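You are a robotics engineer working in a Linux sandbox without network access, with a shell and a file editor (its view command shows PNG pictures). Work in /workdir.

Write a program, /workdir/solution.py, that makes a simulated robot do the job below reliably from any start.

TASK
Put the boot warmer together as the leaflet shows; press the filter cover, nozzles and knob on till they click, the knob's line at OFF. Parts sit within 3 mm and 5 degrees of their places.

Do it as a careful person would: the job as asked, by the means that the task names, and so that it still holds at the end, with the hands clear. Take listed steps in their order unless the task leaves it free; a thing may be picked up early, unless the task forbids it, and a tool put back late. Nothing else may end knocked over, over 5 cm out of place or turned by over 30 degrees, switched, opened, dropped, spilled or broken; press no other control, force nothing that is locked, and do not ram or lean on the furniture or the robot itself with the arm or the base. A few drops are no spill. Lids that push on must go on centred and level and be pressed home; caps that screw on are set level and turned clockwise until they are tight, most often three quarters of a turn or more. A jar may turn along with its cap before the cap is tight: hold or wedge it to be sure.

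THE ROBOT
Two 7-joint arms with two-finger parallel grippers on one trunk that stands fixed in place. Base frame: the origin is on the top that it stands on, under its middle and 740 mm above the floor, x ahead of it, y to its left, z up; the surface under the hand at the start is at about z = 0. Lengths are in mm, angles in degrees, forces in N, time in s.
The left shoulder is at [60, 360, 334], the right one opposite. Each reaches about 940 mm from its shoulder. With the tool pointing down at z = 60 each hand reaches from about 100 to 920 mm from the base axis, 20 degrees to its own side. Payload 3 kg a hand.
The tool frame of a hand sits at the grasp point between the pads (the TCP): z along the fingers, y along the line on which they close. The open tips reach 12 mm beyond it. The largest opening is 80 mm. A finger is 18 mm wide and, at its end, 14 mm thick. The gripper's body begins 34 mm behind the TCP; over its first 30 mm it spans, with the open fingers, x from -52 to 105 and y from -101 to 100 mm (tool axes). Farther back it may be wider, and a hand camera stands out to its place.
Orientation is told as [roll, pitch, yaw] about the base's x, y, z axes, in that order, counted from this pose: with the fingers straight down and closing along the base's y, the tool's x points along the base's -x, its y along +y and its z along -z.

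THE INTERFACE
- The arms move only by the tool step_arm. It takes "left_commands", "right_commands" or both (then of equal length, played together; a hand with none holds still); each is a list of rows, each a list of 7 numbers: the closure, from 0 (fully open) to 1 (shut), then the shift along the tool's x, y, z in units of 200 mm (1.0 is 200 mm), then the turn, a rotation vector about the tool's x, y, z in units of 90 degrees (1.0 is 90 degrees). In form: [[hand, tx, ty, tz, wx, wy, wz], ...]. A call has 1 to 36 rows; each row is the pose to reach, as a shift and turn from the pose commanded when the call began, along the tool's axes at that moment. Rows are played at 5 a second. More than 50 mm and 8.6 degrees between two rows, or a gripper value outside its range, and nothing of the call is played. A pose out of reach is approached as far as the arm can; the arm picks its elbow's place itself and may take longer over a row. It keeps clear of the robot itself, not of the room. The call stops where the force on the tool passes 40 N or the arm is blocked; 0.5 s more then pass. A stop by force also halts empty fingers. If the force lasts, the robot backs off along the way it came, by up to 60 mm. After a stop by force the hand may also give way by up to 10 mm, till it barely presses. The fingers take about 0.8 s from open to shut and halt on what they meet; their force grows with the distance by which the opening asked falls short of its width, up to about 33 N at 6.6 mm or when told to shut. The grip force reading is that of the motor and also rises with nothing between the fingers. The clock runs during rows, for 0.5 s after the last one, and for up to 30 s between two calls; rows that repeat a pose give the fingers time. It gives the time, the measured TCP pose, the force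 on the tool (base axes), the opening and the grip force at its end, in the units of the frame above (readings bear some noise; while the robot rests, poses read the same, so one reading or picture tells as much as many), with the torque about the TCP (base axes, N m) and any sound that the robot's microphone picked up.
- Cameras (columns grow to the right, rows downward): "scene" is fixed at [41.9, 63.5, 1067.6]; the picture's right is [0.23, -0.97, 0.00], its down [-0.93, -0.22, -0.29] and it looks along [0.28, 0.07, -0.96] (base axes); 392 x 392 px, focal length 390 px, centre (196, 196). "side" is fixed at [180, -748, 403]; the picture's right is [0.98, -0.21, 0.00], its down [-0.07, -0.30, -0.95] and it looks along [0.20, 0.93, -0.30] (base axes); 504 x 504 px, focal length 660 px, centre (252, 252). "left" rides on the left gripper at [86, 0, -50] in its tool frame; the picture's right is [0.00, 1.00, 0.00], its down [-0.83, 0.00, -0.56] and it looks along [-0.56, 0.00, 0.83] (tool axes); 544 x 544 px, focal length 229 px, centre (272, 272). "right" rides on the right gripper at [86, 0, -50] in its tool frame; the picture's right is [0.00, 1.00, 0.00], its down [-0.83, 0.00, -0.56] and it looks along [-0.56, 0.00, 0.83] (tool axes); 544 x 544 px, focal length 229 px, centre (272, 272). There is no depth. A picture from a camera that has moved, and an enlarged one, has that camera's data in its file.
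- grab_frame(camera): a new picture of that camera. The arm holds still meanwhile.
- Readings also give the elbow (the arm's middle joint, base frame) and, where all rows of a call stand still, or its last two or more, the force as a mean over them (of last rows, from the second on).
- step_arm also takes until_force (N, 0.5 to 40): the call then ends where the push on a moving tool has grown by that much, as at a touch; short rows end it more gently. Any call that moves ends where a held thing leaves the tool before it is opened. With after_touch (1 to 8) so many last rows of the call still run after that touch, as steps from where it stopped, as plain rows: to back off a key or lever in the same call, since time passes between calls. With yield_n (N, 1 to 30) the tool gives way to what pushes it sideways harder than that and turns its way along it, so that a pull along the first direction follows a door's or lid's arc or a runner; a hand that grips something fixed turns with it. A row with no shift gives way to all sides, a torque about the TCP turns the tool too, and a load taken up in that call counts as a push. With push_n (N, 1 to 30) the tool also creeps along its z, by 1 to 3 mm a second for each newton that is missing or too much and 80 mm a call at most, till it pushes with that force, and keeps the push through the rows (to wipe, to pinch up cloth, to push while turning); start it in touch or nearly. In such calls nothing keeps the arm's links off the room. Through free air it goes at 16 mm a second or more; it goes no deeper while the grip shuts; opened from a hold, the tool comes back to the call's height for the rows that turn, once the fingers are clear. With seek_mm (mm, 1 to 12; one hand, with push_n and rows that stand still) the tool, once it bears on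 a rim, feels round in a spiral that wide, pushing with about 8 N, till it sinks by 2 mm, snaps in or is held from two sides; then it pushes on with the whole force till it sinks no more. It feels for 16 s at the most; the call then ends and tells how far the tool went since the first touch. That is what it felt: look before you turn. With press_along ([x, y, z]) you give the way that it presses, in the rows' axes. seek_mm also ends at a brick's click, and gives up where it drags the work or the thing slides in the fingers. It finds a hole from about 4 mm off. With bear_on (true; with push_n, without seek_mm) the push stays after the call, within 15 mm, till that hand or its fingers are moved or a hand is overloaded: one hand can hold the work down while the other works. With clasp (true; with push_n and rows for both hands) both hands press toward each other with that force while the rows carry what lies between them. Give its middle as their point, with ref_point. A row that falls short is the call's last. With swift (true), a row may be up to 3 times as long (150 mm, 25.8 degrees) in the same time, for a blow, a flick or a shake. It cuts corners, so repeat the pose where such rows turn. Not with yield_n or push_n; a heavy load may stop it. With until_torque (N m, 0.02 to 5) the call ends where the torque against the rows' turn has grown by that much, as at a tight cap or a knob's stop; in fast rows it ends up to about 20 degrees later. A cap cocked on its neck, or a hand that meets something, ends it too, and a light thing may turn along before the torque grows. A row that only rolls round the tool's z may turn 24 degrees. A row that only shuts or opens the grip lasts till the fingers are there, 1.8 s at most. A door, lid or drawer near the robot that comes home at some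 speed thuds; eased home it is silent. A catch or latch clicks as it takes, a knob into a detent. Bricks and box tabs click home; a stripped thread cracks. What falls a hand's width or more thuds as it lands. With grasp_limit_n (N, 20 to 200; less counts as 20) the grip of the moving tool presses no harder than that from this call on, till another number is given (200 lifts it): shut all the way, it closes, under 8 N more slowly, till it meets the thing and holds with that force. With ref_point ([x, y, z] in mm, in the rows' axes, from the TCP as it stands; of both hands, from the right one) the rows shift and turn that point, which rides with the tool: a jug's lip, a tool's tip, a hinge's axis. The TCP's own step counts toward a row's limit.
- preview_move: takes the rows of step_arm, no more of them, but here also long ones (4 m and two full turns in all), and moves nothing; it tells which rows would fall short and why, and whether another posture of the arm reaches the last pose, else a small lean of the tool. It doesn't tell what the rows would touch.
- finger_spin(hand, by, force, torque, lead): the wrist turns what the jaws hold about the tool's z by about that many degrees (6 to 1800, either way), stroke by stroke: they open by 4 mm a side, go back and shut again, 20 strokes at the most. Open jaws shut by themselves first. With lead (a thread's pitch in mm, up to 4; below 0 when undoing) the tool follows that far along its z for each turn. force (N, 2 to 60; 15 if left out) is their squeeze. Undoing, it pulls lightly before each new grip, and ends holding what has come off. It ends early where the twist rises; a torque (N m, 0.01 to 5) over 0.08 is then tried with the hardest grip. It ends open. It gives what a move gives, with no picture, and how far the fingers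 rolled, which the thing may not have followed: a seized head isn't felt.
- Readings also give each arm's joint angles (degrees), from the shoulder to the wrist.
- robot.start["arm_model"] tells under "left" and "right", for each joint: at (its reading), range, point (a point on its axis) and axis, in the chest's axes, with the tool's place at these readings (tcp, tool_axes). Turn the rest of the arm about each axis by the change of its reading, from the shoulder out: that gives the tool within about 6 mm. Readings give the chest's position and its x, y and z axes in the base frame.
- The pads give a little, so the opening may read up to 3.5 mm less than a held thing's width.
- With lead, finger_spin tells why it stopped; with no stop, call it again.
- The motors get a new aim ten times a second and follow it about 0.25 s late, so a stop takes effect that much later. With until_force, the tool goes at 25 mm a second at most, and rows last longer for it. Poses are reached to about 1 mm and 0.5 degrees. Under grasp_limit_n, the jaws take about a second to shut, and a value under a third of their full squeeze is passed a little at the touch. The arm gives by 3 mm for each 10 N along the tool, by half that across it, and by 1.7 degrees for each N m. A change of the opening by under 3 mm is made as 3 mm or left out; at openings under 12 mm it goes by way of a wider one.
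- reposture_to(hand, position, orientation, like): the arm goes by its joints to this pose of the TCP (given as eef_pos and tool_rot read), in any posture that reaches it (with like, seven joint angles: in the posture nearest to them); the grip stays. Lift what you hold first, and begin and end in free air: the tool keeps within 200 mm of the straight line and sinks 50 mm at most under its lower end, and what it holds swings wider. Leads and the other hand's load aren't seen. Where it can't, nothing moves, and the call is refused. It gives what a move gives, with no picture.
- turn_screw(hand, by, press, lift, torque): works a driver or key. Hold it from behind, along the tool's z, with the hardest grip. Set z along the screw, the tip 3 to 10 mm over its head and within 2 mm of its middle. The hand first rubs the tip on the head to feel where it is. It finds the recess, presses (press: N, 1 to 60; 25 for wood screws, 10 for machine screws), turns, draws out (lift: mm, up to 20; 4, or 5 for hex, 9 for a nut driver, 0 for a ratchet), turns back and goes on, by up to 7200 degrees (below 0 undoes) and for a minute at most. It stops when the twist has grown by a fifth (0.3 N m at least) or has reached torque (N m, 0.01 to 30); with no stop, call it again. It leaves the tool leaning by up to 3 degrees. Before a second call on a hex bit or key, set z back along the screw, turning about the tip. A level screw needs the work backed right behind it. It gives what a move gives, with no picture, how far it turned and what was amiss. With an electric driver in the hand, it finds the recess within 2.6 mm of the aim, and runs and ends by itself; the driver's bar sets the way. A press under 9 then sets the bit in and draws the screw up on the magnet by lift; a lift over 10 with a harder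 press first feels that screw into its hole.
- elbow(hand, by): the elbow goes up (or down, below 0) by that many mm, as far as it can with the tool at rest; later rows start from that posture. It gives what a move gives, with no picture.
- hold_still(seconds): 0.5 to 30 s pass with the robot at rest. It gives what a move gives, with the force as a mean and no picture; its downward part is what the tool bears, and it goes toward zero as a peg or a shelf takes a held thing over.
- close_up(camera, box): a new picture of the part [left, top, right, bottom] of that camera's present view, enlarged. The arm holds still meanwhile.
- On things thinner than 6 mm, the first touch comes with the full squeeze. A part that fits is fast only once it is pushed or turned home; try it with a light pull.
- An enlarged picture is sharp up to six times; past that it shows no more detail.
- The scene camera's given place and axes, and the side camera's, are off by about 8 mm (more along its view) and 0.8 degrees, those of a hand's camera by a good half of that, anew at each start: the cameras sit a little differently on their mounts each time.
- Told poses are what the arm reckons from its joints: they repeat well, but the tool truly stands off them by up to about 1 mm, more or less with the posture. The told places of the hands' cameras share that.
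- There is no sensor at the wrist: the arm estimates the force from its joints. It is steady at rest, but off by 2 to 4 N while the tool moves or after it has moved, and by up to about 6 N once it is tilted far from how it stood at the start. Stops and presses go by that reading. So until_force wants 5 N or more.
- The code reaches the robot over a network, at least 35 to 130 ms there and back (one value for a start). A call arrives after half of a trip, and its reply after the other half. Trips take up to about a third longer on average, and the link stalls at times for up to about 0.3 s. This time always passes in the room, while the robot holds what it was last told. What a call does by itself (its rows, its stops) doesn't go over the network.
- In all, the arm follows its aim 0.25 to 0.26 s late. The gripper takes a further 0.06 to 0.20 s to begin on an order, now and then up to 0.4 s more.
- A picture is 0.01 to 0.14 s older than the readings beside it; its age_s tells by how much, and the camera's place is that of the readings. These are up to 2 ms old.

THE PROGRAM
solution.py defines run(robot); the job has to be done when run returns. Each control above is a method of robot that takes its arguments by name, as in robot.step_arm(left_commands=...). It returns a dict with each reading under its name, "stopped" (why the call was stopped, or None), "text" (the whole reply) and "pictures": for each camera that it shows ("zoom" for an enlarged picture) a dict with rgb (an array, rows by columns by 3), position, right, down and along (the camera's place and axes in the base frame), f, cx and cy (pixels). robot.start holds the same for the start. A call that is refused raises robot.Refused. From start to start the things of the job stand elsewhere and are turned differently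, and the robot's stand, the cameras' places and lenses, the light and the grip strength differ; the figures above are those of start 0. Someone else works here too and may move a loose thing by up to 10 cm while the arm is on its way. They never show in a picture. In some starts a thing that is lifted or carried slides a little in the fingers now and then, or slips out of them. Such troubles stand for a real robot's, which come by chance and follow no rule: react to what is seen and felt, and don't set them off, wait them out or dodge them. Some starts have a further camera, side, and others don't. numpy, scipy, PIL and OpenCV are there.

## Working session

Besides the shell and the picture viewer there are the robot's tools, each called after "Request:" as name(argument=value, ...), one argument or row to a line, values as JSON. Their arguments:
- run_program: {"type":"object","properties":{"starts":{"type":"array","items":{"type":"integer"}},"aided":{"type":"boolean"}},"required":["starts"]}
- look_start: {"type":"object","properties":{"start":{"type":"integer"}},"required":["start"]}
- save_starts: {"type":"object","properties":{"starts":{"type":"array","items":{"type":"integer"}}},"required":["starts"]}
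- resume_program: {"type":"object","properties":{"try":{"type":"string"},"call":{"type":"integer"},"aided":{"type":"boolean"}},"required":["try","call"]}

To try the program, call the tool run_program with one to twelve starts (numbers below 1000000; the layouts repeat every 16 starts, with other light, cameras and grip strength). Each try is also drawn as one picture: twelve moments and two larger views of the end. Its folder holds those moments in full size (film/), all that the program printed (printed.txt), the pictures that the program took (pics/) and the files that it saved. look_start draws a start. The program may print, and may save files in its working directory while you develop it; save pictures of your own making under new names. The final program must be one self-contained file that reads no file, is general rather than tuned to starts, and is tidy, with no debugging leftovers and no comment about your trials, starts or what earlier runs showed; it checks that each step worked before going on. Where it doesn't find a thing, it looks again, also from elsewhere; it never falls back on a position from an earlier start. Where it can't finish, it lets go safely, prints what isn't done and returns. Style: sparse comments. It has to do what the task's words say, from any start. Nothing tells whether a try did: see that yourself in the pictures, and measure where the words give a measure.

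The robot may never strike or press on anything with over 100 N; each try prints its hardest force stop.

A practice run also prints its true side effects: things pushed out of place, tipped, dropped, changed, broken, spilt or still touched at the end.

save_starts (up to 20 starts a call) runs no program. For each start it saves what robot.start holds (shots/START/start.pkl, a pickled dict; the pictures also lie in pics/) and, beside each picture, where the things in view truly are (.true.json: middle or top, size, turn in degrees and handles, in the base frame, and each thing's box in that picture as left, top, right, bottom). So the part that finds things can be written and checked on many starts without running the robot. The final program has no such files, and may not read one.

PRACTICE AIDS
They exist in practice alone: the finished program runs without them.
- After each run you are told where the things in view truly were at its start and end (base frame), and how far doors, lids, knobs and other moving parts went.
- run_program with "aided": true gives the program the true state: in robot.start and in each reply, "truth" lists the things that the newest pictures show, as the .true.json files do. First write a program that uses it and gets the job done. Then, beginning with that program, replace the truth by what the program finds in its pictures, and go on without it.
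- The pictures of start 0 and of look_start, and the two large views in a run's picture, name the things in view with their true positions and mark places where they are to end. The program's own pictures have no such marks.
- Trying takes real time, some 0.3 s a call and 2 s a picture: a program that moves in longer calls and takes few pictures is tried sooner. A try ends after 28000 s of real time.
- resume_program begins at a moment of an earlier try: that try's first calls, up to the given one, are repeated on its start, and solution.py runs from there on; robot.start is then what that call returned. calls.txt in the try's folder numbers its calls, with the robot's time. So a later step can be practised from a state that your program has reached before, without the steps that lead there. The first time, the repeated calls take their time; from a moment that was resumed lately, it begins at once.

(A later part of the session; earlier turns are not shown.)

```bash
cd /workdir && cat src/g_task.py
```

```text
# ---------------------------------------------------------------- the job

ANY_SPIN = (0, 180, 25, -25, 155, -155, 60, -60, 120, -120)
# From the base's middle, for the left hand: the eye, the point looked at, and the tool's turns to choose from.
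VIEWPOINTS = [((-140, 370, 480), (-100, 290, 0), ANY_SPIN), ((-40, 560, 440), (-40, 370, 0), ANY_SPIN),
              ((90, 390, 480), (60, 300, 0), ANY_SPIN), ((70, 40, 450), (35, 12, 0), (0, 20, -20, 180)),
              ((-110, 90, 420), (-55, 27, 0), (70, 90, 50, 110, -70, -90))]
ENTERED = 8.0       # a part that stands less than this over its seat has found its way in
SEARCH_ORDER = (NOZZLE, FILTER, CARTRIDGE, KNOB, LONG_TUBE, COVER, SHORT_TUBE)


def shell_of(thing):
    return place(thing.T, np.vstack(thing.kind.pieces))


class Job:
    def __init__(self, robot):
        self.arms = Arms(robot)
        self.plan = self.arms.plan
        self.steps = leaflet_steps()
        self.way_out = None     # the hand that is down among the things, how far it has to rise, and to open
        self.way_back = None    # the transfer that would return the part in the hand
        self.doubted = []       # places of things that seemed to have been moved

    def seat(self, step):
        return self.plan.base.T @ step.seat

    def fitted(self):
        return [step.part for step in self.steps if step.part]

    def move_base(self, T):
        self.plan.base.T = T
        for step in self.steps:
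            if step.part:
                step.part.T = self.seat(step)

    # ------------------------------------------------------------ looking

    def look_round(self, middle, close=False):
        """Pictures from both hands all round the place; with close, enlarged ones of the base too."""
        views, zooms = [], []
        for hand, side in zip(HANDS, (1, -1)):
            for eye, target, spins in VIEWPOINTS:
                if self.arms.aim(hand, middle + np.multiply(eye, (1, side, 1)), middle + np.multiply(target, (1, side, 1)),
                                 side * np.array(spins)):
                    views.append(self.arms.picture(hand))
                    if close and eye[1] < 200:
                        zooms.append(self.arms.picture(hand, shell_of(self.plan.base)))
        return views, zooms

    def begin(self):
        arms, plan = self.arms, self.plan
        for hand in HANDS:
            arms.glide(hand, shifted(arms.tool(hand), 120 * Z))
        for hand in HANDS:
            arms.park(hand)
        plan.base = Chart([arms.picture("scene")]).find(BASE, usual_stances(BASE), 0.4)
        for _ in range(3):
            if plan.base:
                views, zooms = self.look_round(plan.base.T[:3, 3], True)
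                if calibrate(plan.base, zooms + views) > 0.5:
                    plan.home = plan.base.T
                    return self.take_stock(views, zooms)
            for camera in arms.cameras.values():
                camera.error = np.zeros(6)
            plan.base = Chart(self.look_round(400 * X)[0], plan.fixtures).find(BASE, usual_stances(BASE), 0.4)
        raise Trouble("the warmer's base can't be made out")

    def survey(self):
        """Finds everything anew."""
        arms, plan, base = self.arms, self.plan, self.plan.base
        for hand in HANDS:
            arms.park(hand)
        plan.unseen = plan.unseen + UNSEEN
        views, zooms = self.look_round(base.T[:3, 3], True)
        found = Chart(views, plan.fixtures).find(BASE, stances(BASE, range(-40, 41, 4), base.T[:3, :3]), 0.3)
        fits, before = [], base.T
        for T in [before] + ([found.T] if found else []):
            self.move_base(T)
            fits.append((settle_base(base, zooms, self.fitted(), (8, 8, 2))[0], base.T))
        share, T = max(fits, key=lambda fit: fit[0])
        self.move_base(T if share > 0.4 else before)
        if share <= 0.4:
            raise Trouble("the warmer's base can't be made out")
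        if gap_between(T, before)[0] > 10:
            plan.home = T
        self.take_stock(views, zooms)

    def take_stock(self, views, zooms):
        plan = self.plan
        chart = Chart(views, plan.fixtures)
        for thing in (plan.base, *self.fitted()):
            chart.add(thing)
        plan.things = chart.things
        step = next((step for step in self.steps if not step.part), None)
        if step and self.fitted() and (part := self.on_seat(step, zooms)):
            chart.add(part)
        away = np.linalg.norm(GRID - plan.base.T[:3, 3], axis=-1)
        bias = -np.maximum(away - 350, 0) / 700
        chart.find(LEAFLET, usual_stances(LEAFLET), 0.05, bias)
        chart.find(BOARD, usual_stances(BOARD), 0.4, bias)
        for kind in SEARCH_ORDER:
            for _ in range(KIT[kind] - sum(thing.kind is kind for thing in chart.things)):
                if not chart.find(kind, usual_stances(kind), 0.1, bias, self.confirm):
                    break
        plan.unseen = chart.clutter()
        plan.bare_table = GRID[::5, ::5][(chart.wood & grown(chart.table, -45) & (away < 480))[::5, ::5]]

    def on_seat(self, step, views):
        """The part that the views show on the step's seat, if any."""
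        part = Thing(step.kind, self.seat(step))
        share, _ = adjust(part, in_views(all_edges, views, part, self.plan.things), slider(part), (1.5, 1.5, 2, 5), (8, 2, 1))
        return part if share > 0.55 and shows_colour(part, views, self.plan.things) else None

    def confirm(self, part, merit):
        """Takes a close look at a part that is doubtful or has to be turned a certain way."""
        if merit > 1.1 and part.upright and part.kind is not KNOB:
            return True
        for hand in sorted(HANDS, key=lambda h: abs(np.linalg.norm(part.middle - self.plan.chains[h].shoulder) - 450)):
            if self.arms.aim(hand, part.middle * (1, 1, 0) + 380 * Z, part.middle, ANY_SPIN):
                view = self.arms.picture(hand, shell_of(part))
                share, _ = settle(part, [view], self.plan.things)
                if part.kind is KNOB:
                    return knob_line(part, view)
                if not part.upright:
                    ring_end_down(part, view)
                return share + merit / 2 > 0.9
        return merit > 0.9

    def watch(self, hand):
        """Makes sure that the things which the hand's camera shows near it have not been moved."""
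        plan, view = self.plan, self.arms.picture(hand)
        for thing in (plan.base, *plan.loose()):
            near = room(self.arms.tool(hand)[None, None, :3, 3], thing.solids, 140.0)[0] < FAR
            if near and all(np.linalg.norm(thing.middle - place_) > 10 for place_ in self.doubted):
                before = thing.T
                share, sought = (settle_base if thing is plan.base else settle)(thing, [view], plan.things)
                thing.T = before
                if share < 0.3 and sought > 40:
                    self.doubted.append(thing.middle)
                    raise Trouble(f"the {thing.kind.name} seems to have been moved")

    def find_base(self, hand):
        plan, before = self.plan, self.plan.base.T
        share, sought = settle_base(plan.base, [self.arms.picture(hand)], plan.things)
        if share < 0.42 or sought < 40:
            plan.base.T = before
            raise Trouble("the base is not where it was")
        self.move_base(plan.base.T)

    # ------------------------------------------------------------ handling

    def grasp(self, part, option):
        """Comes down on the part and shuts the jaws on it."""
        arms, plan, hand, grasp = self.arms, self.plan, option.hand, option.grasp
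        arms.park(other_hand(hand))
        arms.jaws(hand, grasp.gap)
        arms.travel(hand, option.q_above)
        arms.go(hand, shifted(part.T @ grasp.T, STAND_OFF * Z))
        self.watch(hand)
        if part.kind is COLLAR:
            seat = np.linalg.inv(plan.base.T) @ part.T
            self.find_base(hand)
            part.T = plan.base.T @ seat
        else:
            view, before = arms.picture(hand, shell_of(part), 20), part.T
            if settle(part, [view], plan.things)[0] < 0.4:
                part.T = before
                raise Trouble(f"the {part.kind.name} is not where it was")
            if part.kind is KNOB:
                knob_line(part, view)
        T = part.T @ grasp.T
        plan.shunned.append((hand, T))
        arms.go(hand, shifted(T, (STAND_OFF - 10) * Z), rest=0)
        self.way_out = hand, STAND_OFF, grasp.gap
        arms.go(hand, T, 10, 1, until_force=10)
        arms.jaws(hand, 0, grasp_limit_n=20 if part.kind in (FILTER, COLLAR) else 200)
        if not -4 - 22 * part.kind.soft < arms.gap(hand) - grasp.width < 2:
            raise Trouble(f"no hold on the {part.kind.name}")
        plan.shunned.pop()
        T = arms.tool(hand)
        part.T = shifted(part.T, -T[:3, 1] * (T[:3, 1] @ (part.middle - T[:3, 3])))
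        arms.hold(hand, part)

    def sight_hold(self, view=None):
        """Measures how the part sits in the hand; False if it can't be made out."""
        arms, part, hand = self.arms, self.arms.held, self.arms.holder
        view, before = view or arms.picture(hand, shell_of(part), 40), part.T
        if settle_held(part, arms.tool(hand), arms.gap(hand), view, self.plan.things) < 0.3:
            part.T = before
            return False
        if part.kind is KNOB:
            knob_line(part, view)
        arms.hold(hand, part)
        return True

    def check_hold(self, view=None):
        if not self.sight_hold(view):
            raise Trouble(f"the {self.arms.held.kind.name} can't be made out in the hand")

    def back_out(self):
        hand, rise, gap = self.way_out
        if not self.arms.held:
            self.arms.jaws(hand, gap)
        self.arms.glide(hand, shifted(self.arms.tool(hand), rise * Z), 15, 1)
        self.way_out = None

    def let_go(self):
        self.arms.held = None
        self.back_out()

    def carry_over(self, transfer, rise):
        """Takes the held part through free air to this far over its goal."""
        arms, put = self.arms, transfer.put
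        T = shifted(transfer.goal @ transfer.spin @ np.linalg.inv(arms.grip), rise * Z)
        q, arrived = self.plan.chains[put.hand].solve(T, [put.q_above])
        arms.travel(put.hand, q[0] if arrived[0] else put.q_above)

    def carry_to(self, T, rise, **options):
        self.arms.go(self.arms.holder, shifted(T @ np.linalg.inv(self.arms.grip), rise * Z), **options)

    def sight_seat(self, step, views):
        """The step's seat as these views show it: on the base, or for a nozzle on its tube."""
        plan, seat = self.plan, self.seat(step)
        host = plan.base
        if step.kind is NOZZLE:
            host = min((t for t in self.fitted() if t.kind in TUBES), key=lambda t: np.linalg.norm((t.T - seat)[:2, 3]))
        before = host.T
        share, _ = (settle_base(host, views, plan.things, (1.5, 1.5, 0.3)) if host is plan.base
                    else settle(host, views, plan.things, 4))
        seen, host.T = host.T @ np.linalg.inv(before) @ seat, before
        return seen if share > 0.4 else seat

    def line_up(self, step, spin):
        """Brings the held part just over its seat; returns the seat as the hand's camera sees it."""
        arms, hand, part = self.arms, self.arms.holder, self.arms.held
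        self.carry_to(self.seat(step) @ spin, step.depth + HOVER)
        self.check_hold()
        self.find_base(hand)
        self.carry_to(self.seat(step) @ spin, step.depth + 9)
        mouth = place(self.seat(step), ring(32, step.depth))
        views = [arms.picture(hand, np.vstack([mouth, shell_of(part)])), arms.picture(hand)]
        self.check_hold(views[0])
        seat = self.sight_seat(step, views) @ spin
        self.carry_to(seat, step.depth + 4)
        if np.linalg.norm((part.T - seat)[:2, 3]) > 0.5:
            self.carry_to(seat, step.depth + 2)
        return seat

    def push_home(self, step, seat):
        """Lowers the held part on to its seat and presses it; returns how far above its place it stays."""
        arms, hand, part = self.arms, self.arms.holder, self.arms.held

        def height():
            return part.T[2, 3] - seat[2, 3]

        arms.clicked = False
        arms.glide(hand, shifted(seat @ np.linalg.inv(arms.grip), -5 * Z), 3, until_force=8)
        if height() > ENTERED:
            arms.bear_down(hand, 10, seek_mm=3)
        if part.kind is not KNOB and (-7 if step.clicks else 2) < height() < max(step.depth - 4, ENTERED):
            arms.bear_down(hand, 29 if step.clicks else 15)
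        if arms.clicked:
            return 0.0
        self.check_hold()
        return height()

    def fit(self, step, transfer):
        arms, part, hand, rise = self.arms, transfer.part, transfer.pick.hand, step.depth + HOVER
        for _ in range(3):
            seat = self.line_up(step, transfer.spin)
            self.way_out = hand, rise, transfer.pick.grasp.gap
            height = self.push_home(step, seat)
            if height < ENTERED:
                break
            self.back_out()
        else:
            raise Trouble(f"the {part.kind.name} does not go in")
        self.let_go()
        part.T = shifted(seat, height * Z)
        if not arms.clicked:
            seen = self.look_at_seat(part, seat, hand)
            if step.clicks or max(height, seen) > 3:
                self.press(step, part, seat, hand)
        step.part, part.fitted, part.T = part, True, self.seat(step)

    def look_at_seat(self, part, seat, hand):
        """Makes sure that the part has stayed on its seat, the right way round; returns how high it seems to stand."""
        view = self.arms.picture(hand, shell_of(part), 20)
        share, _ = adjust(part, in_views(all_edges, [view], part, self.plan.things), slider(part), (1, 1, 1, 4), (6, 2, 1))
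        if share < 0.3:
            raise Trouble(f"the {part.kind.name} does not sit in its place")
        if part.kind is KNOB and knob_line(part, view) and gap_between(part.T, seat)[1] > 3:
            raise Trouble("the knob's line is not at OFF")
        return part.T[2, 3] - seat[2, 3]

    def press(self, step, part, seat, hand):
        """Presses the part home with the fingertips, which can't turn it as the pads may."""
        arms = self.arms
        arms.jaws(hand, 6)
        T = arms.tool(hand)
        lowest = place(T, (9 * np.clip(-20 * T[2, 0], -1, 1), 0, 12))[0]
        home = shifted(T, seat[:3, 3] + part.kind.height * Z - lowest)
        arms.go(hand, shifted(home, (ENTERED + 5) * Z))
        self.way_out = hand, HOVER + ENTERED, 6
        arms.glide(hand, shifted(home, -5 * Z), 3, until_force=8)
        arms.bear_down(hand, 29 if step.clicks else 12)
        if step.clicks and not arms.clicked:
            arms.glide(hand, shifted(arms.tool(hand), -12 * Z), 1)
        height = (arms.tool(hand) - home)[2, 3]
        self.let_go()
        if not (arms.clicked if step.clicks else -8 < height < 3):
            raise Trouble(f"the {part.kind.name} does not go home")

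    def put_down(self, transfer):
        arms, part, hand = self.arms, self.arms.held, transfer.put.hand
        goal = transfer.goal @ transfer.spin
        self.carry_to(goal, 20, stride=15)
        self.way_out = hand, STAND_OFF, transfer.pick.grasp.gap
        arms.glide(hand, shifted(goal @ np.linalg.inv(arms.grip), -8 * Z), 3, until_force=6)
        part.T = shifted(goal, (part.T - goal)[:3, 3] * (1, 1, 0))
        self.let_go()

    def slide(self, transfer):
        arms, plan, collar, hand = self.arms, self.plan, transfer.part, transfer.pick.hand
        before = collar.T[:3, 3]
        shift = (transfer.goal[:3, 3] - before) * (1, 1, 0)
        goal = shifted(arms.tool(hand), shift + 3 * unit(shift))
        for _ in range(12):
            if (transfer.goal - collar.T)[:3, 3] @ unit(shift) > 3:
                arms.glide(hand, goal, 3, 2, until_force=25)
        self.move_base(dragged(plan.base.T, before, collar.T[:3, 3] - before))
        self.let_go()
        self.find_base(hand)

    def advance(self, step):
        """Makes one move toward the step: of its part, or of something in the way."""
        arms, seat = self.arms, self.seat(step)
        transfer = self.plan.next_transfer(step, seat) if self.plan.loose(step.kind) else None
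        if not transfer:
            self.plan.shunned.clear()
            raise Trouble(f"no {step.kind.name} can be found and reached")
        part, hand = transfer.part, transfer.pick.hand
        self.grasp(part, transfer.pick)
        if part.kind is COLLAR:
            return self.slide(transfer)
        self.way_back = Transfer(part, part.T, transfer.pick, transfer.pick, 0)
        self.back_out()
        self.check_hold()
        if transfer.goal is seat:
            self.carry_over(transfer, step.depth + HOVER)
            self.fit(step, transfer)
        else:
            self.carry_over(transfer, STAND_OFF)
            self.check_hold()
            self.put_down(transfer)

    def free_hands(self):
        """Backs out of whatever the hand was at, and sets down what it holds."""
        arms = self.arms
        if arms.held and arms.held.kind is COLLAR:
            arms.held = None
        if self.way_out:
            self.back_out()
        if arms.held:
            transfer = self.plan.put_away(arms.held, self.way_back.pick) or self.way_back
            self.plan.shunned.append((arms.holder, transfer.goal @ transfer.put.grasp.T))
            self.carry_over(transfer, STAND_OFF)
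            self.sight_hold()
            self.put_down(transfer)
            self.plan.shunned.pop()

    def complete(self, step):
        """Works at the step till it is done; after any trouble it looks at everything again."""
        troubles, unsure = 0, False
        while not step.part:
            try:
                if unsure:
                    self.free_hands()
                    self.survey()
                    unsure = False
                self.advance(step)
            except Trouble as trouble:
                troubles, unsure = troubles + 1, True
                if troubles > 5:
                    raise
                print(f"{trouble}; looking again")

    def run(self):
        try:
            self.begin()
            for step in self.steps:
                self.complete(step)
        except Trouble as trouble:
            print(f"stopped: {trouble}")
            print("not fitted: " + ", ".join(step.kind.name for step in self.steps if not step.part))
        try:
            self.free_hands()
            for hand in HANDS:
                self.arms.park(hand)
        except Trouble as trouble:
            print(f"the hands are not clear: {trouble}")


def run(robot):
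    Job(robot).run()
```

```bash
cd /workdir && cat src/e_vision.py
```

```text
# ---------------------------------------------------------------- pictures

# Log ratios of red and of blue to green, and log brightness, all against the table's wood; then their spreads.
PALETTE = {"wood": [(0.0, 0.0, -0.1, 0.035, 0.045, 0.35), (-0.035, 0.07, 0.2, 0.03, 0.04, 0.17)],
           "brown": [(0.16, -0.03, -0.5, 0.045, 0.09, 0.25), (0.2, -0.13, -0.9, 0.05, 0.09, 0.3)],
           "white": [(-0.12, 0.22, 0.1, 0.04, 0.06, 0.38)],
           "dark": [(-0.175, 0.325, -0.8, 0.035, 0.04, 0.5), (-0.07, 0.18, -1.5, 0.08, 0.11, 0.45)],
           "orange": [(0.43, -0.46, -0.55, 0.09, 0.2, 0.45)], "red": [(0.7, 0.13, -0.35, 0.24, 0.14, 0.55)],
           "blue": [(-0.64, 0.84, -0.45, 0.13, 0.13, 0.6)], "teal": [(-0.85, 0.27, -0.35, 0.2, 0.09, 0.6)],
           "yellow": [(0.1, -0.75, -0.1, 0.07, 0.3, 0.4)]}
LABEL = {name: number for number, name in enumerate([*PALETTE, "hidden"])}


class Camera:
    def __init__(self, mount=None):
        self.mount = mount          # its told pose in the tool's frame
        self.error = np.zeros(6)    # how it truly sits: a shift in mm and a turn in degrees
        self.wood = np.array([0.19, -0.29, 4.8])


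def nudge(offset):
    return pose(offset[:3], Rotation.from_rotvec(offset[3:], degrees=True).as_matrix())


def told_pose(picture):
    axes = np.array([picture["right"], picture["down"], picture["along"]]).T
    return pose(picture["position"], Rotation.from_matrix(axes).as_matrix())


def sample(image, pixels):
    grid = (pixels - 0.5).astype(np.float32).reshape(len(pixels), -1, 2)
    values = cv2.remap(image, grid, None, cv2.INTER_LINEAR, borderMode=cv2.BORDER_REPLICATE)
    return values.reshape(pixels.shape[:-1] + image.shape[2:])


class View:
    """A picture, with the camera that took it and the robot's own solids and spheres as they stood."""

    def __init__(self, picture, camera, hand=(), arms=np.zeros((0, 4))):
        self.rgb, self.camera, self.hand, self.arms = np.float32(picture["rgb"]), camera, hand, arms
        self.told, self.f = told_pose(picture), picture["f"]
        self.centre = np.array([picture["cx"], picture["cy"]])
        self.size = np.array(self.rgb.shape[1::-1])

    @property
    def T(self):
        return self.told @ nudge(self.camera.error)

    def project(self, points):
        T = self.T
        p = (points - T[:3, 3]) @ T[:3, :3]
        return self.centre + self.f * p[..., :2] / np.maximum(p[..., 2:], 1.0)

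    def rays(self, pixels):
        T = self.T
        return (pixels - self.centre) / self.f @ T[:3, :2].T + T[:3, 2]

    def coarse_rays(self):
        axes = [(np.arange(n // 4) + 0.5) * n / (n // 4) for n in self.size]
        return self.rays(np.stack(np.meshgrid(*axes), -1))

    def behind_robot(self, rays):
        eye = self.T[:3, 3]
        near = np.linalg.norm(self.arms[:, :3] - eye, axis=1) < self.arms[:, 3] + 10
        centres, radii = self.arms[~near, :3] - eye, self.arms[~near, 3]
        along = unit(rays) @ centres.T
        hidden = ((along > 0) & ((centres ** 2).sum(1) - along ** 2 < radii ** 2)).any(-1)
        return hidden | covered(eye, rays, self.hand, 1.5)

    def shows(self, points, solids, margin=4.0):
        """Which of the points are in the picture, with neither the robot nor the solids before them."""
        eye, pixels = self.T[:3, 3], self.project(points)
        inside = ((pixels > margin) & (pixels < self.size - margin)).all(-1) & ((points - eye) @ self.T[:3, 2] > 15)
        return inside & ~covered(eye, points - eye, [*solids, *self.hand], 1.5, 1.0)

    def logs(self):
        return np.log(self.rgb + 10)

    def tones(self):
        r, g, b = np.moveaxis(np.log(cv2.GaussianBlur(self.rgb, (0, 0), 0.7) + 3), -1, 0)
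        return np.stack([r - g, b - g, (r + g + b) / 3], -1)

    def balance(self):
        """Learns from this picture how its camera shows the table."""
        tones = self.tones[::3, ::3].reshape(-1, 3)
        tones = tones[(abs(tones[:, :2] - (0.19, -0.3)) < 0.19).all(1)]
        warmth = tones[:, 0] - tones[:, 1]
        near = warmth > 0.3
        if near.sum() > self.size.prod() / 150:
            near &= warmth >= np.percentile(warmth[near], 60)
            for _ in range(3):
                self.camera.wood = np.median(tones[near], 0)
                near = np.linalg.norm(tones[:, :2] - self.camera.wood[:2], axis=1) < 0.08
        return self

    def shares(self):
        """How well each pixel fits each colour of the palette, as shares of 1."""
        tones = self.tones - np.float32(self.camera.wood)
        fits = [sum((1 + (((tones - shade[:3]) / shade[3:]) ** 2).sum(-1) / 8) ** -5.5 / shade[3:].prod() ** 0.5
                    for shade in np.float32(shades)) for shades in PALETTE.values()]
        return np.array(fits) / np.sum(fits, 0)

    def enlarged(self, mask):
        return cv2.resize(np.float32(mask), tuple(map(int, self.size))) > 0.3

    def labels(self):
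        return np.uint8(np.where(self.enlarged(self.behind_robot(self.coarse_rays())), LABEL["hidden"], self.shares.argmax(0)))


def covered(eye, rays, solids, grow=0.0, within=np.inf):
    hit = np.zeros(rays.shape[:-1], bool)
    for solid in solids:
        hit |= solid.entry(eye, rays, grow) < within
    return hit


def solids_of(things, *but):
    return [solid for thing in things if thing not in but for solid in thing.solids]


# ---------------------------------------------------------------- fitting shapes to edges

class Edges:
    """Points on a thing's edges in its own frame, and how clearly a view shows an edge along the line across each."""

    def __init__(self, view, T, points, normals, reach):
        self.view, self.points, self.normals = view, points, normals
        self.pixels = view.project(place(T, points))
        self.scale = view.f / ((place(T, points) - view.T[:3, 3]) @ view.T[:3, 2])
        span = np.clip(reach * self.scale.mean(), 2, 250)
        self.step = np.clip(span / 20, 0.45, 3)
        self.offsets = self.step * np.arange(-int(span / self.step) - 4, int(span / self.step) + 5)

    def rise(self, image, blur=2.0):
        """By how much the image steps up along each line."""
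        lines = self.pixels[:, None] + self.offsets[:, None] * self.normals[:, None]
        aside = max(1.2, self.step) * self.normals[:, None, ::-1] * (1, -1)
        values = np.mean([sample(image, lines + side * aside) for side in (-1, 0, 1)], 0)
        return 2.5 * blur * gaussian_filter1d(values, blur, axis=1, order=1, mode="nearest")

    def rate(self, clarity):
        """Takes the clearest place on each line for the edge."""
        self.clarity = clarity
        values = clarity * (1 - 0.3 * (self.offsets / self.offsets[-1]) ** 2)
        rows, best = np.arange(len(values)), values[:, 1:-1].argmax(1) + 1
        a, b, c = (values[rows, best + k] for k in (-1, 0, 1))
        self.shifts = self.offsets[best] + self.step * np.clip(0.5 * (a - c) / np.minimum(a - 2 * b + c, -1e-9), -1, 1)
        self.found = (b >= a) & (b >= c) & (b > 0.15)
        return self

    def moved(self, T):
        """How far along its line each point lies, in pixels, with the thing at T."""
        return ((self.view.project(place(T, self.points)) - self.pixels) * self.normals).sum(1)

    def misses(self, T, slack):
        """How far the points lie off the edges found, in units of the slack (mm) and the picture's own blur."""
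        return ((self.moved(T) - self.shifts) / np.hypot(slack * self.scale, 0.35))[self.found]

    def support(self, moved):
        columns = np.clip(np.int32((moved - self.offsets[0]) / self.step + 0.5), 0, len(self.offsets) - 1)
        return self.clarity[np.arange(len(self.points)), columns].sum(-1)


def outline(view, pieces, T, count):
    """Points spread along the outline of the convex pieces, and its outward normals in the picture."""
    hulls, points, normals = [], [], []
    for piece in pieces:
        pixels = view.project(place(T, piece))
        order = cv2.convexHull(np.float32(pixels), clockwise=False, returnPoints=False).ravel()
        hulls.append(np.float32(pixels[order]))
        sides = np.roll(pixels[order], -1, 0) - pixels[order]
        lengths = np.r_[0, np.linalg.norm(sides, axis=1).cumsum()]
        spacing = max(lengths[-1] / count, 2.0) if len(hulls) == 1 else spacing
        side, part = np.divmod(np.interp(np.arange(spacing / 2, lengths[-1], spacing), lengths, np.arange(len(lengths))), 1)
        side = side.astype(int)
        start, end = piece[order][side], np.roll(piece[order], -1, 0)[side]
        points.append(start + part[:, None] * (end - start))
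        normals.append(unit(sides[side][:, ::-1] * (1, -1)))
    owner = np.repeat(np.arange(len(pieces)), [len(p) for p in points])
    points, normals = np.vstack(points), np.vstack(normals)
    beyond = view.project(place(T, points)) + 1.5 * normals
    free = np.array([all(k == own or cv2.pointPolygonTest(hull, tuple(pixel), False) < 0 for k, hull in enumerate(hulls))
                     for own, pixel in zip(owner, beyond)], bool)
    return points[free], normals[free]


def outline_edges(view, thing, solids, reach):
    """Looks within reach (mm) of the thing's expected outline for edges, most of all where its colour ends."""
    T, kind = thing.T, thing.kind
    points, normals = outline(view, kind.pieces, T, 140 if kind.size.max() > 90 else 70)
    keep = view.shows(place(T, points), solids)
    if keep.any():
        edges = Edges(view, T, points[keep], normals[keep], reach)
        contrast = np.linalg.norm(edges.rise(view.logs), axis=2)
        fading = -edges.rise(view.shares[LABEL[kind.colour]], max(3.0, 0.8 * edges.scale.mean() / edges.step))
        yield edges.rate(contrast / (contrast + 0.15) * (0.4 + 0.6 * np.clip(1.5 * fading, -0.4, 1)))


def edges_along(view, T, points, ways, faces, reach):
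    """Lines across a curve on a face of the thing at T, each pointing the given way."""
    pixels, inward, onward = (view.project(place(T, points + 0.1 * way)) for way in (0, ways, np.cross(faces, ways)))
    normals = unit((onward - pixels)[:, ::-1] * (1, -1))
    return Edges(view, T, points, normals * np.sign(((inward - pixels) * normals).sum(1))[:, None], reach)


def mark_edges(view, thing, solids, reach):
    """Looks within reach (mm) for the rims and bands that the thing shows inside its outline."""
    T = thing.T
    for colour, points, ways, faces in thing.kind.marks:
        facing = (unit(view.T[:3, 3] - place(T, points)) * (faces @ T[:3, :3].T)).sum(1) > 0.04
        keep = facing & view.shows(place(T, points), solids)
        if keep.any():
            edges = edges_along(view, T, points[keep], ways[keep], faces[keep], reach)
            rise = edges.rise(view.shares[LABEL[colour]] if colour else view.logs.mean(2)).clip(0)
            yield edges.rate(rise / (rise + 0.2))


def all_edges(view, thing, solids, reach):
    return [*outline_edges(view, thing, solids, reach), *mark_edges(view, thing, solids, reach)]


def held_edges(view, part, solids, reach):
    """All edges of a part in the air; of a tube also the far opening, where the view goes through the bore."""
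    yield from all_edges(view, part, solids, reach)
    out, eye = ring(1, 0, 96), place(np.linalg.inv(part.T), view.T[:3, 3])[0]
    at_top = BORE * out + (eye - BORE * out) * part.kind.height / max(eye[2], 1)
    out = out[np.linalg.norm(at_top[:, :2], axis=1) < BORE - 2]
    if part.kind in TUBES and len(out) > 30:
        edges = edges_along(view, part.T, BORE * out, out, Z, reach)
        rise = abs(edges.rise(view.logs.mean(2)))
        yield edges.rate(rise / (rise + 0.2))


def search(thing, edges, move, leeway):
    """The offsets at which the edges together show most clearly."""
    slopes = []
    for step in 1e-3 * np.diag(leeway):
        move(step)
        slopes.append([e.moved(thing.T) / 1e-3 for e in edges])
    random, best = np.random.default_rng(0), np.zeros((1, len(leeway)))
    for count, spread in ((5000, 0.6), (1500, 0.12), (1000, 0.04)):
        trials = np.vstack([best, best[random.integers(len(best), size=count)] + random.normal(0, spread, (count, len(leeway)))])
        support = sum(e.support(trials @ np.array(slope)) for e, slope in zip(edges, zip(*slopes)))
        best = trials[np.argsort(-support / (1 + 0.05 * (trials ** 2).sum(1)))[:25]]
    return best[0] * leeway


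def adjust(thing, measure, move, leeway, reaches, before=0.0):
    """Fits the offsets that `move` applies to the edges that `measure` finds, in ever narrower searches.

    Returns the share of the edge points that agree, and how many were sought."""
    leeway, offsets = np.array(leeway, float), np.zeros(len(leeway))
    move(offsets)
    for stage, reach in enumerate(reaches):
        edges, slack = measure(reach), max(reach / 4, 0.2)
        if not edges:
            return 0.0, 0

        def misses(offsets):
            move(offsets)
            return np.concatenate([e.misses(thing.T, slack) for e in edges])

        if stage == 0 and len(leeway) < 6:
            offsets = search(thing, edges, move, leeway)
        else:
            now = misses(offsets)
            slopes = np.array([misses(offsets + step) - now for step in 1e-3 * np.diag(leeway)]).T / 1e-3
            step, pull = np.zeros(len(leeway)), 9.0
            for _ in range(8):
                weighted = slopes.T / (1 + (now + slopes @ step) ** 2)
                step = -np.linalg.solve(weighted @ slopes + pull * np.eye(len(step)),
                                        weighted @ now + pull * (before + offsets) / leeway)
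            offsets = offsets + step * leeway
        move(offsets)
    sought = sum(len(e.points) for e in edges)
    return sum((abs(e.misses(thing.T, 0.22)) < 2.2).sum() for e in edges) / sought, sought


def slider(thing):
    """Moves the thing by offsets in x, y, its turn about z, and z."""
    start, middle = thing.T, thing.middle

    def move(offsets):
        x, y, spin, z = np.r_[offsets, 0, 0][:4]
        thing.T = pose(middle + (x, y, z), turn(Z, spin)) @ shifted(start, -middle)
    return move


def in_views(find, views, thing, things):
    solids = solids_of(things, thing)
    return lambda reach: [edges for view in views for edges in find(view, thing, solids, reach)]


def settle(thing, views, things, reach=8.0):
    """Fits the place of a resting thing to its edges."""
    leeway = [0.7 * reach, 0.7 * reach, 8][:2 if thing.kind.round and abs(thing.T[2, 2]) > 0.9 else 3]
    return adjust(thing, in_views(all_edges, views, thing, things), slider(thing), leeway, (1.5 * reach, 2, 1.2, 0.8))


def settle_base(base, views, things, leeway=(5, 5, 1.5)):
    """Fits the base's place to its own edges and to those of the parts on it."""
    seats = [(t.kind, np.linalg.inv(base.T) @ t.T) for t in things if t.fitted]
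    others = [t for t in things if not t.fitted and t.kind is not BASE]

    def measure(reach):
        riders = [Thing(kind, base.T @ seat) for kind, seat in seats]
        found = in_views(all_edges, views, base, others + riders)(reach)
        for rider, (_, seat) in zip(riders, seats):
            for edges in in_views(all_edges, views, rider, [base, *others, *riders])(reach):
                edges.points = place(seat, edges.points)
                found.append(edges)
        return found

    return adjust(base, measure, slider(base), leeway, (2.5 * leeway[0], 1.5, 1, 0.7))


def settle_held(part, tool, gap, view, things):
    """Fits how the part sits between the pads: they let it slide in their plane and turn about their line."""
    before, best = part.T, (-1.0, part.T)
    squash = np.diag([1, (gap + 1) / part.kind.size[0] if part.kind.soft else 1, 1, 1])
    firm, loose = (1.5, 1.2, 1.2, 0.5), (6, 1.2, 6, 7)
    guesses = [(0, firm, 0), *((sink, firm, 0.04 + 0.008 * abs(sink)) for sink in (4, -4, 8, -8, 12, 16, 20, 24)),
               (0, loose, 0.2 if part.kind is LONG_TUBE else 0.12)]
    for sink, leeway, handicap in guesses:
        grip = np.linalg.inv(tool) @ shifted(before, -sink * Z)

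        def move(offsets):
            part.T = tool @ nudge(np.r_[offsets[:3], 0, offsets[3], 0]) @ squash @ grip

        if best[0] + handicap < 0.97:
            share, _ = adjust(part, in_views(held_edges, [view], part, things), move, leeway, (2.5 * leeway[0], 2, 1.2, 0.8))
            if share - handicap > best[0]:
                best = share - handicap, part.T @ np.linalg.inv(squash @ grip) @ grip
    share, part.T = best
    if part.kind.soft and gap_between(part.T, before)[0] < 4:   # squeezed foam shows its place less well than it was taken
        part.T = before
    return share


def shows_colour(thing, views, things):
    """Whether most of what the views show of the thing has its colour."""
    points, colours = place(thing.T, 0.8 * thing.kind.shell + 0.2 * thing.kind.middle), []
    for view in views:
        pixels = view.project(points[view.shows(points, solids_of(things, thing))]).astype(int)
        colours += list(view.labels[pixels[:, 1], pixels[:, 0]] == LABEL[thing.kind.colour])
    return len(colours) > 5 and np.mean(colours) > 0.5


def knob_line(knob, view):
    """Turns the knob's frame so that its y runs along the white line on its top; False if none shows."""
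    steps = np.arange(-13.5, 13.6, 0.15)
    top = np.stack(np.meshgrid(steps, steps, KNOB.height), -1)[:, :, 0]
    inside = (np.hypot(top[..., 0], top[..., 1]) < 13.5) & view.shows(place(knob.T, top), [])
    if inside.mean() < 0.4:
        return False
    red = np.float32(sample(view.tones[..., 0], view.project(place(knob.T, top))))
    red[~inside] = np.median(red[inside])
    pale = cv2.morphologyEx(red, cv2.MORPH_BLACKHAT, cv2.getStructuringElement(cv2.MORPH_ELLIPSE, (35, 35))) * inside
    _, patches = cv2.connectedComponents(np.uint8(pale > 0.55 * pale.max()))
    line = top[patches == patches.flat[pale.argmax()]][:, :2]
    if pale.max() < 0.12 or len(line) < 300:
        return False
    spreads, axes = np.linalg.eigh(np.cov(line.T))
    way = axes[:, 1] * np.sign(axes[:, 1] @ line.mean(0))
    if spreads[1] < 5 * spreads[0] or way @ unit(line.mean(0)) < 0.93:
        return False
    knob.T = knob.T @ pose(R=turn(Z, np.degrees(np.arctan2(way[1], way[0])) - 90))
    return True


def ring_end_down(tube, view):
    """Turns a lying tube's frame so that its foot is the end with the teal ring."""
    over = pose(tube.kind.height * Z, turn(X, 180))

    def teal(T):
        points = place(T, np.array([ring(16, z) for z in np.arange(22.0, 33)]))
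        facing = ((points - place(T, (0, 0, 27))) * (view.T[:3, 3] - points)).sum(-1) > 0
        return (sample(view.shares[LABEL["teal"]], view.project(points)) * facing).sum()

    tube.T = max(tube.T, tube.T @ over, key=teal)


def calibrate(base, views):
    """Fits the base's place together with how the cameras of the views sit on their mounts."""
    cameras = list(dict.fromkeys(view.camera for view in views))

    def stage(measure, reaches, T, errors):
        base.T = T
        slide = slider(base)

        def move(offsets):
            slide(offsets[:3])
            for camera, error in zip(cameras, errors + offsets[3:].reshape(-1, 6)):
                camera.error = error

        leeway = np.array([30, 30, 5] + [5, 5, 8, 0.5, 0.5, 0.5] * len(cameras))
        share = adjust(base, in_views(measure, views, base, []), move, leeway, reaches, np.r_[0, 0, 0, errors.ravel()])[0]
        return share, base.T, np.array([camera.error for camera in cameras])

    _, T, errors = stage(outline_edges, (30, 18, 10, 5, 3, 3), base.T, np.array([camera.error for camera in cameras]))
    flips = [stage(mark_edges, (3, 2, 1.5), T @ pose(R=turn(Z, flip)), errors) for flip in (0, 180)]
    return stage(mark_edges, (1.5, 1, 1, 1), *max(flips, key=lambda fit: fit[0])[1:])[0]


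# ---------------------------------------------------------------- finding things

CELL = 4.0
GRID = np.stack(np.meshgrid(np.arange(-40, 740, CELL), np.arange(-800, 1100, CELL), 0.0), -1)[:, :, 0]


def cells(points):
    return (points[..., :2] - GRID[0, 0, :2]) / CELL


def footprint(points, shape=GRID.shape[:2]):
    mask = np.zeros(shape, np.uint8)
    return cv2.fillConvexPoly(mask, cv2.convexHull(np.int32(np.round(16 * points))), 1, shift=4)


def grown(mask, by):
    size = 2 * round(abs(by) / CELL) + 1
    disc = cv2.getStructuringElement(cv2.MORPH_ELLIPSE, (size, size))
    return (cv2.dilate if by > 0 else cv2.erode)(np.uint8(mask), disc) > 0


def mean_over(image, mask):
    return cv2.filter2D(np.float32(image), -1, np.float32(mask) / max(mask.sum(), 1), borderType=cv2.BORDER_CONSTANT)


class Chart:
    """What a set of views says about the space over the table, leaving out what known things account for."""

    def __init__(self, views, fixtures=()):
        self.views, self.labels = views, [view.labels.copy() for view in views]
        self.rays = [view.coarse_rays() for view in views]
        self.things = []
        self.wood = (self.layers(0.0) == LABEL["wood"]).any(0)
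        patches = cv2.findNonZero(np.uint8(grown(grown(self.wood, -12), 12)))
        self.table = footprint(patches[:, 0]) > 0 if patches is not None else self.wood
        self.ground = self.wood | ~self.table
        for view, rays, labels in zip(views, self.rays, self.labels):
            eye = view.T[:3, 3]
            spots = cells(eye - rays * eye[2] / np.minimum(rays[..., 2:], -1e-3))
            floor = view.enlarged(sample(np.float32(self.table), np.clip(spots, -1, 1e4) + 0.5) < 0.5)
            labels[floor & (labels == LABEL["white"])] = LABEL["hidden"]
        fixtures = [solid for solid in fixtures if solid is not TABLE]
        self.account_for(fixtures, PALETTE.keys() - {"wood"})
        for solid in fixtures:
            self.ground |= solid.distance(GRID + 60 * Z) < 25

    def layers(self, z):
        """The label that each view shows for each cell at this height."""
        layers = []
        for view, labels in zip(self.views, self.labels):
            T = view.T
            lens = np.array([[view.f, 0, view.centre[0] - 0.5], [0, view.f, view.centre[1] - 0.5], [0, 0, 1]])
            plane = lens @ T[:3, :3].T @ np.array([CELL * X, CELL * Y, GRID[0, 0] + z * Z - T[:3, 3]]).T
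            layer = cv2.warpPerspective(labels, plane, GRID.shape[1::-1], borderValue=LABEL["hidden"],
                                        flags=cv2.INTER_NEAREST | cv2.WARP_INVERSE_MAP)
            rows, columns = np.ogrid[:len(layer), :layer.shape[1]]
            layer[plane[2, 0] * columns + plane[2, 1] * rows < 20 - plane[2, 2]] = LABEL["hidden"]
            layers.append(layer)
        return np.array(layers)

    def account_for(self, solids, colours):
        for view, rays, labels in zip(self.views, self.rays, self.labels):
            mask = view.enlarged(covered(view.T[:3, 3], rays, solids, 2.0))
            labels[mask & np.isin(labels, [LABEL[colour] for colour in colours])] = LABEL["hidden"]

    def add(self, thing):
        self.things.append(thing)
        self.account_for(thing.solids, {LEAFLET: PALETTE, BOARD: []}.get(thing.kind, [thing.kind.colour]))
        self.ground |= grown(footprint(cells(place(thing.T, np.vstack(thing.kind.pieces)))), 8)

    def votes(self, colour, z):
        """From 1 where all views show the colour at this height, to -1 where all see through to the table."""
        worth = np.zeros(len(LABEL), np.float32)
        worth[[LABEL["wood"], LABEL["brown"]]] = -1
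        worth[LABEL[colour]] = 1
        layers = self.layers(z)
        return worth[layers].sum(0) / np.maximum((layers != LABEL["hidden"]).sum(0), min(3, len(layers)))

    def floors(self, kind):
        on_board = np.zeros_like(self.wood)
        for board in [thing for thing in self.things if thing.kind is BOARD and kind in KIT]:
            on_board = board.solids[0].distance(GRID + 8 * Z) < 1
            yield BOARD.height, on_board
        yield 0.0, self.table & ~on_board

    def candidates(self, kind, stances, bias):
        """The poses, each a stance shifted over the table or the peg board, that fit the views best."""
        votes, found = functools.lru_cache(None)(lambda z: self.votes(kind.colour, z)), []
        for stance in stances:
            solid, points = kind.solids[0].at(stance), place(stance, np.vstack(kind.pieces))
            top = kind.height if kind is LEAFLET else 2 * solid.centre[2]
            half = int(abs(points[:, :2]).max() / CELL) + 5
            steps = np.arange(-half, half + 1) * CELL
            patch = np.stack(np.meshgrid(steps, steps, 0.0), -1)[:, :, 0]
            heights = np.round(top * np.array([0.3, 0.7] if top < 70 else [0.12, 0.37, 0.62, 0.87]))
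            foot = footprint(points[:, :2] / CELL + half, patch.shape[:2]) > 0
            around = mean_over(self.ground, grown(foot, 12) & ~grown(foot, 4)) - 1 + bias
            if kind not in KIT:
                around += 0.3 - mean_over(self.wood, foot & ~grown(foot, -12))
            for floor, allowed in self.floors(kind):
                inside = [mean_over(votes(z + floor), solid.distance(patch + z * Z) < -2) for z in heights]
                score = np.where(allowed, np.mean(inside, 0) + around, -1)
                for _ in range(5):
                    cell = np.unravel_index(score.argmax(), score.shape)
                    found.append((score[cell], shifted(stance, GRID[cell] + floor * Z)))
                    cv2.circle(score, tuple(map(int, cell[::-1])), 7, -1, -1)
        return sorted(found, key=lambda entry: -entry[0])

    def find(self, kind, stances, least, bias=0.0, confirm=lambda thing, merit: True):
        """Adds the confirmed thing of this kind whose colour and edges show best; None if there is none."""
        solids, found = solids_of(self.things), []
        for score, T in self.candidates(kind, stances, bias):
            thing = Thing(kind, T)
            known = any(np.linalg.norm(thing.middle - t.middle) < kind.size.min() and thing.upright == t.upright for _, t in found)
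            if score > least and len(found) < 5 and not known and room(place(T[None], kind.shell), solids)[0] > -7:
                found.append((score + settle(thing, self.views, self.things, 7 if kind in KIT else 14)[0], thing))
                least = max(least, score - 0.35)
        for merit, thing in sorted(found, key=lambda entry: -entry[0]):
            if confirm(thing, merit):
                self.add(thing)
                return thing
        return None

    def clutter(self):
        """Boxes round whatever else hides the table."""
        holes = grown(grown(~self.ground, 4), -4)
        count, patches, boxes, _ = cv2.connectedComponentsWithStats(np.uint8(grown(grown(holes, -8), 8)))
        heights = np.zeros(GRID.shape[:2])
        for z in np.arange(12.0, 289, 12):
            heights[(heights == z - 12) & ~(self.layers(z) == LABEL["wood"]).any(0)] = z
        return [Solid(GRID[y, x] - (2, 2, 0), GRID[y + h - 1, x + w - 1] + (2, 2, 6 + np.percentile(heights[patches == k], 97)))
                for k, (x, y, w, h, _) in enumerate(boxes) if k]


def stances(kind, yaws, R=np.eye(3)):
    return [kind.resting(turn(Z, yaw) @ R) for yaw in yaws]


def usual_stances(kind):
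    if kind is LEAFLET:
        return [pose(R=turn(Z, yaw)) for yaw in range(-120, -59, 3)]
    upright = stances(kind, (0,) if kind.round else range(0, 90 if kind is BOARD else 180, 6 if kind is BASE else 15))
    return upright + stances(kind, range(0, 180, 9), turn(Y, 90)) if kind in TUBES else upright
```

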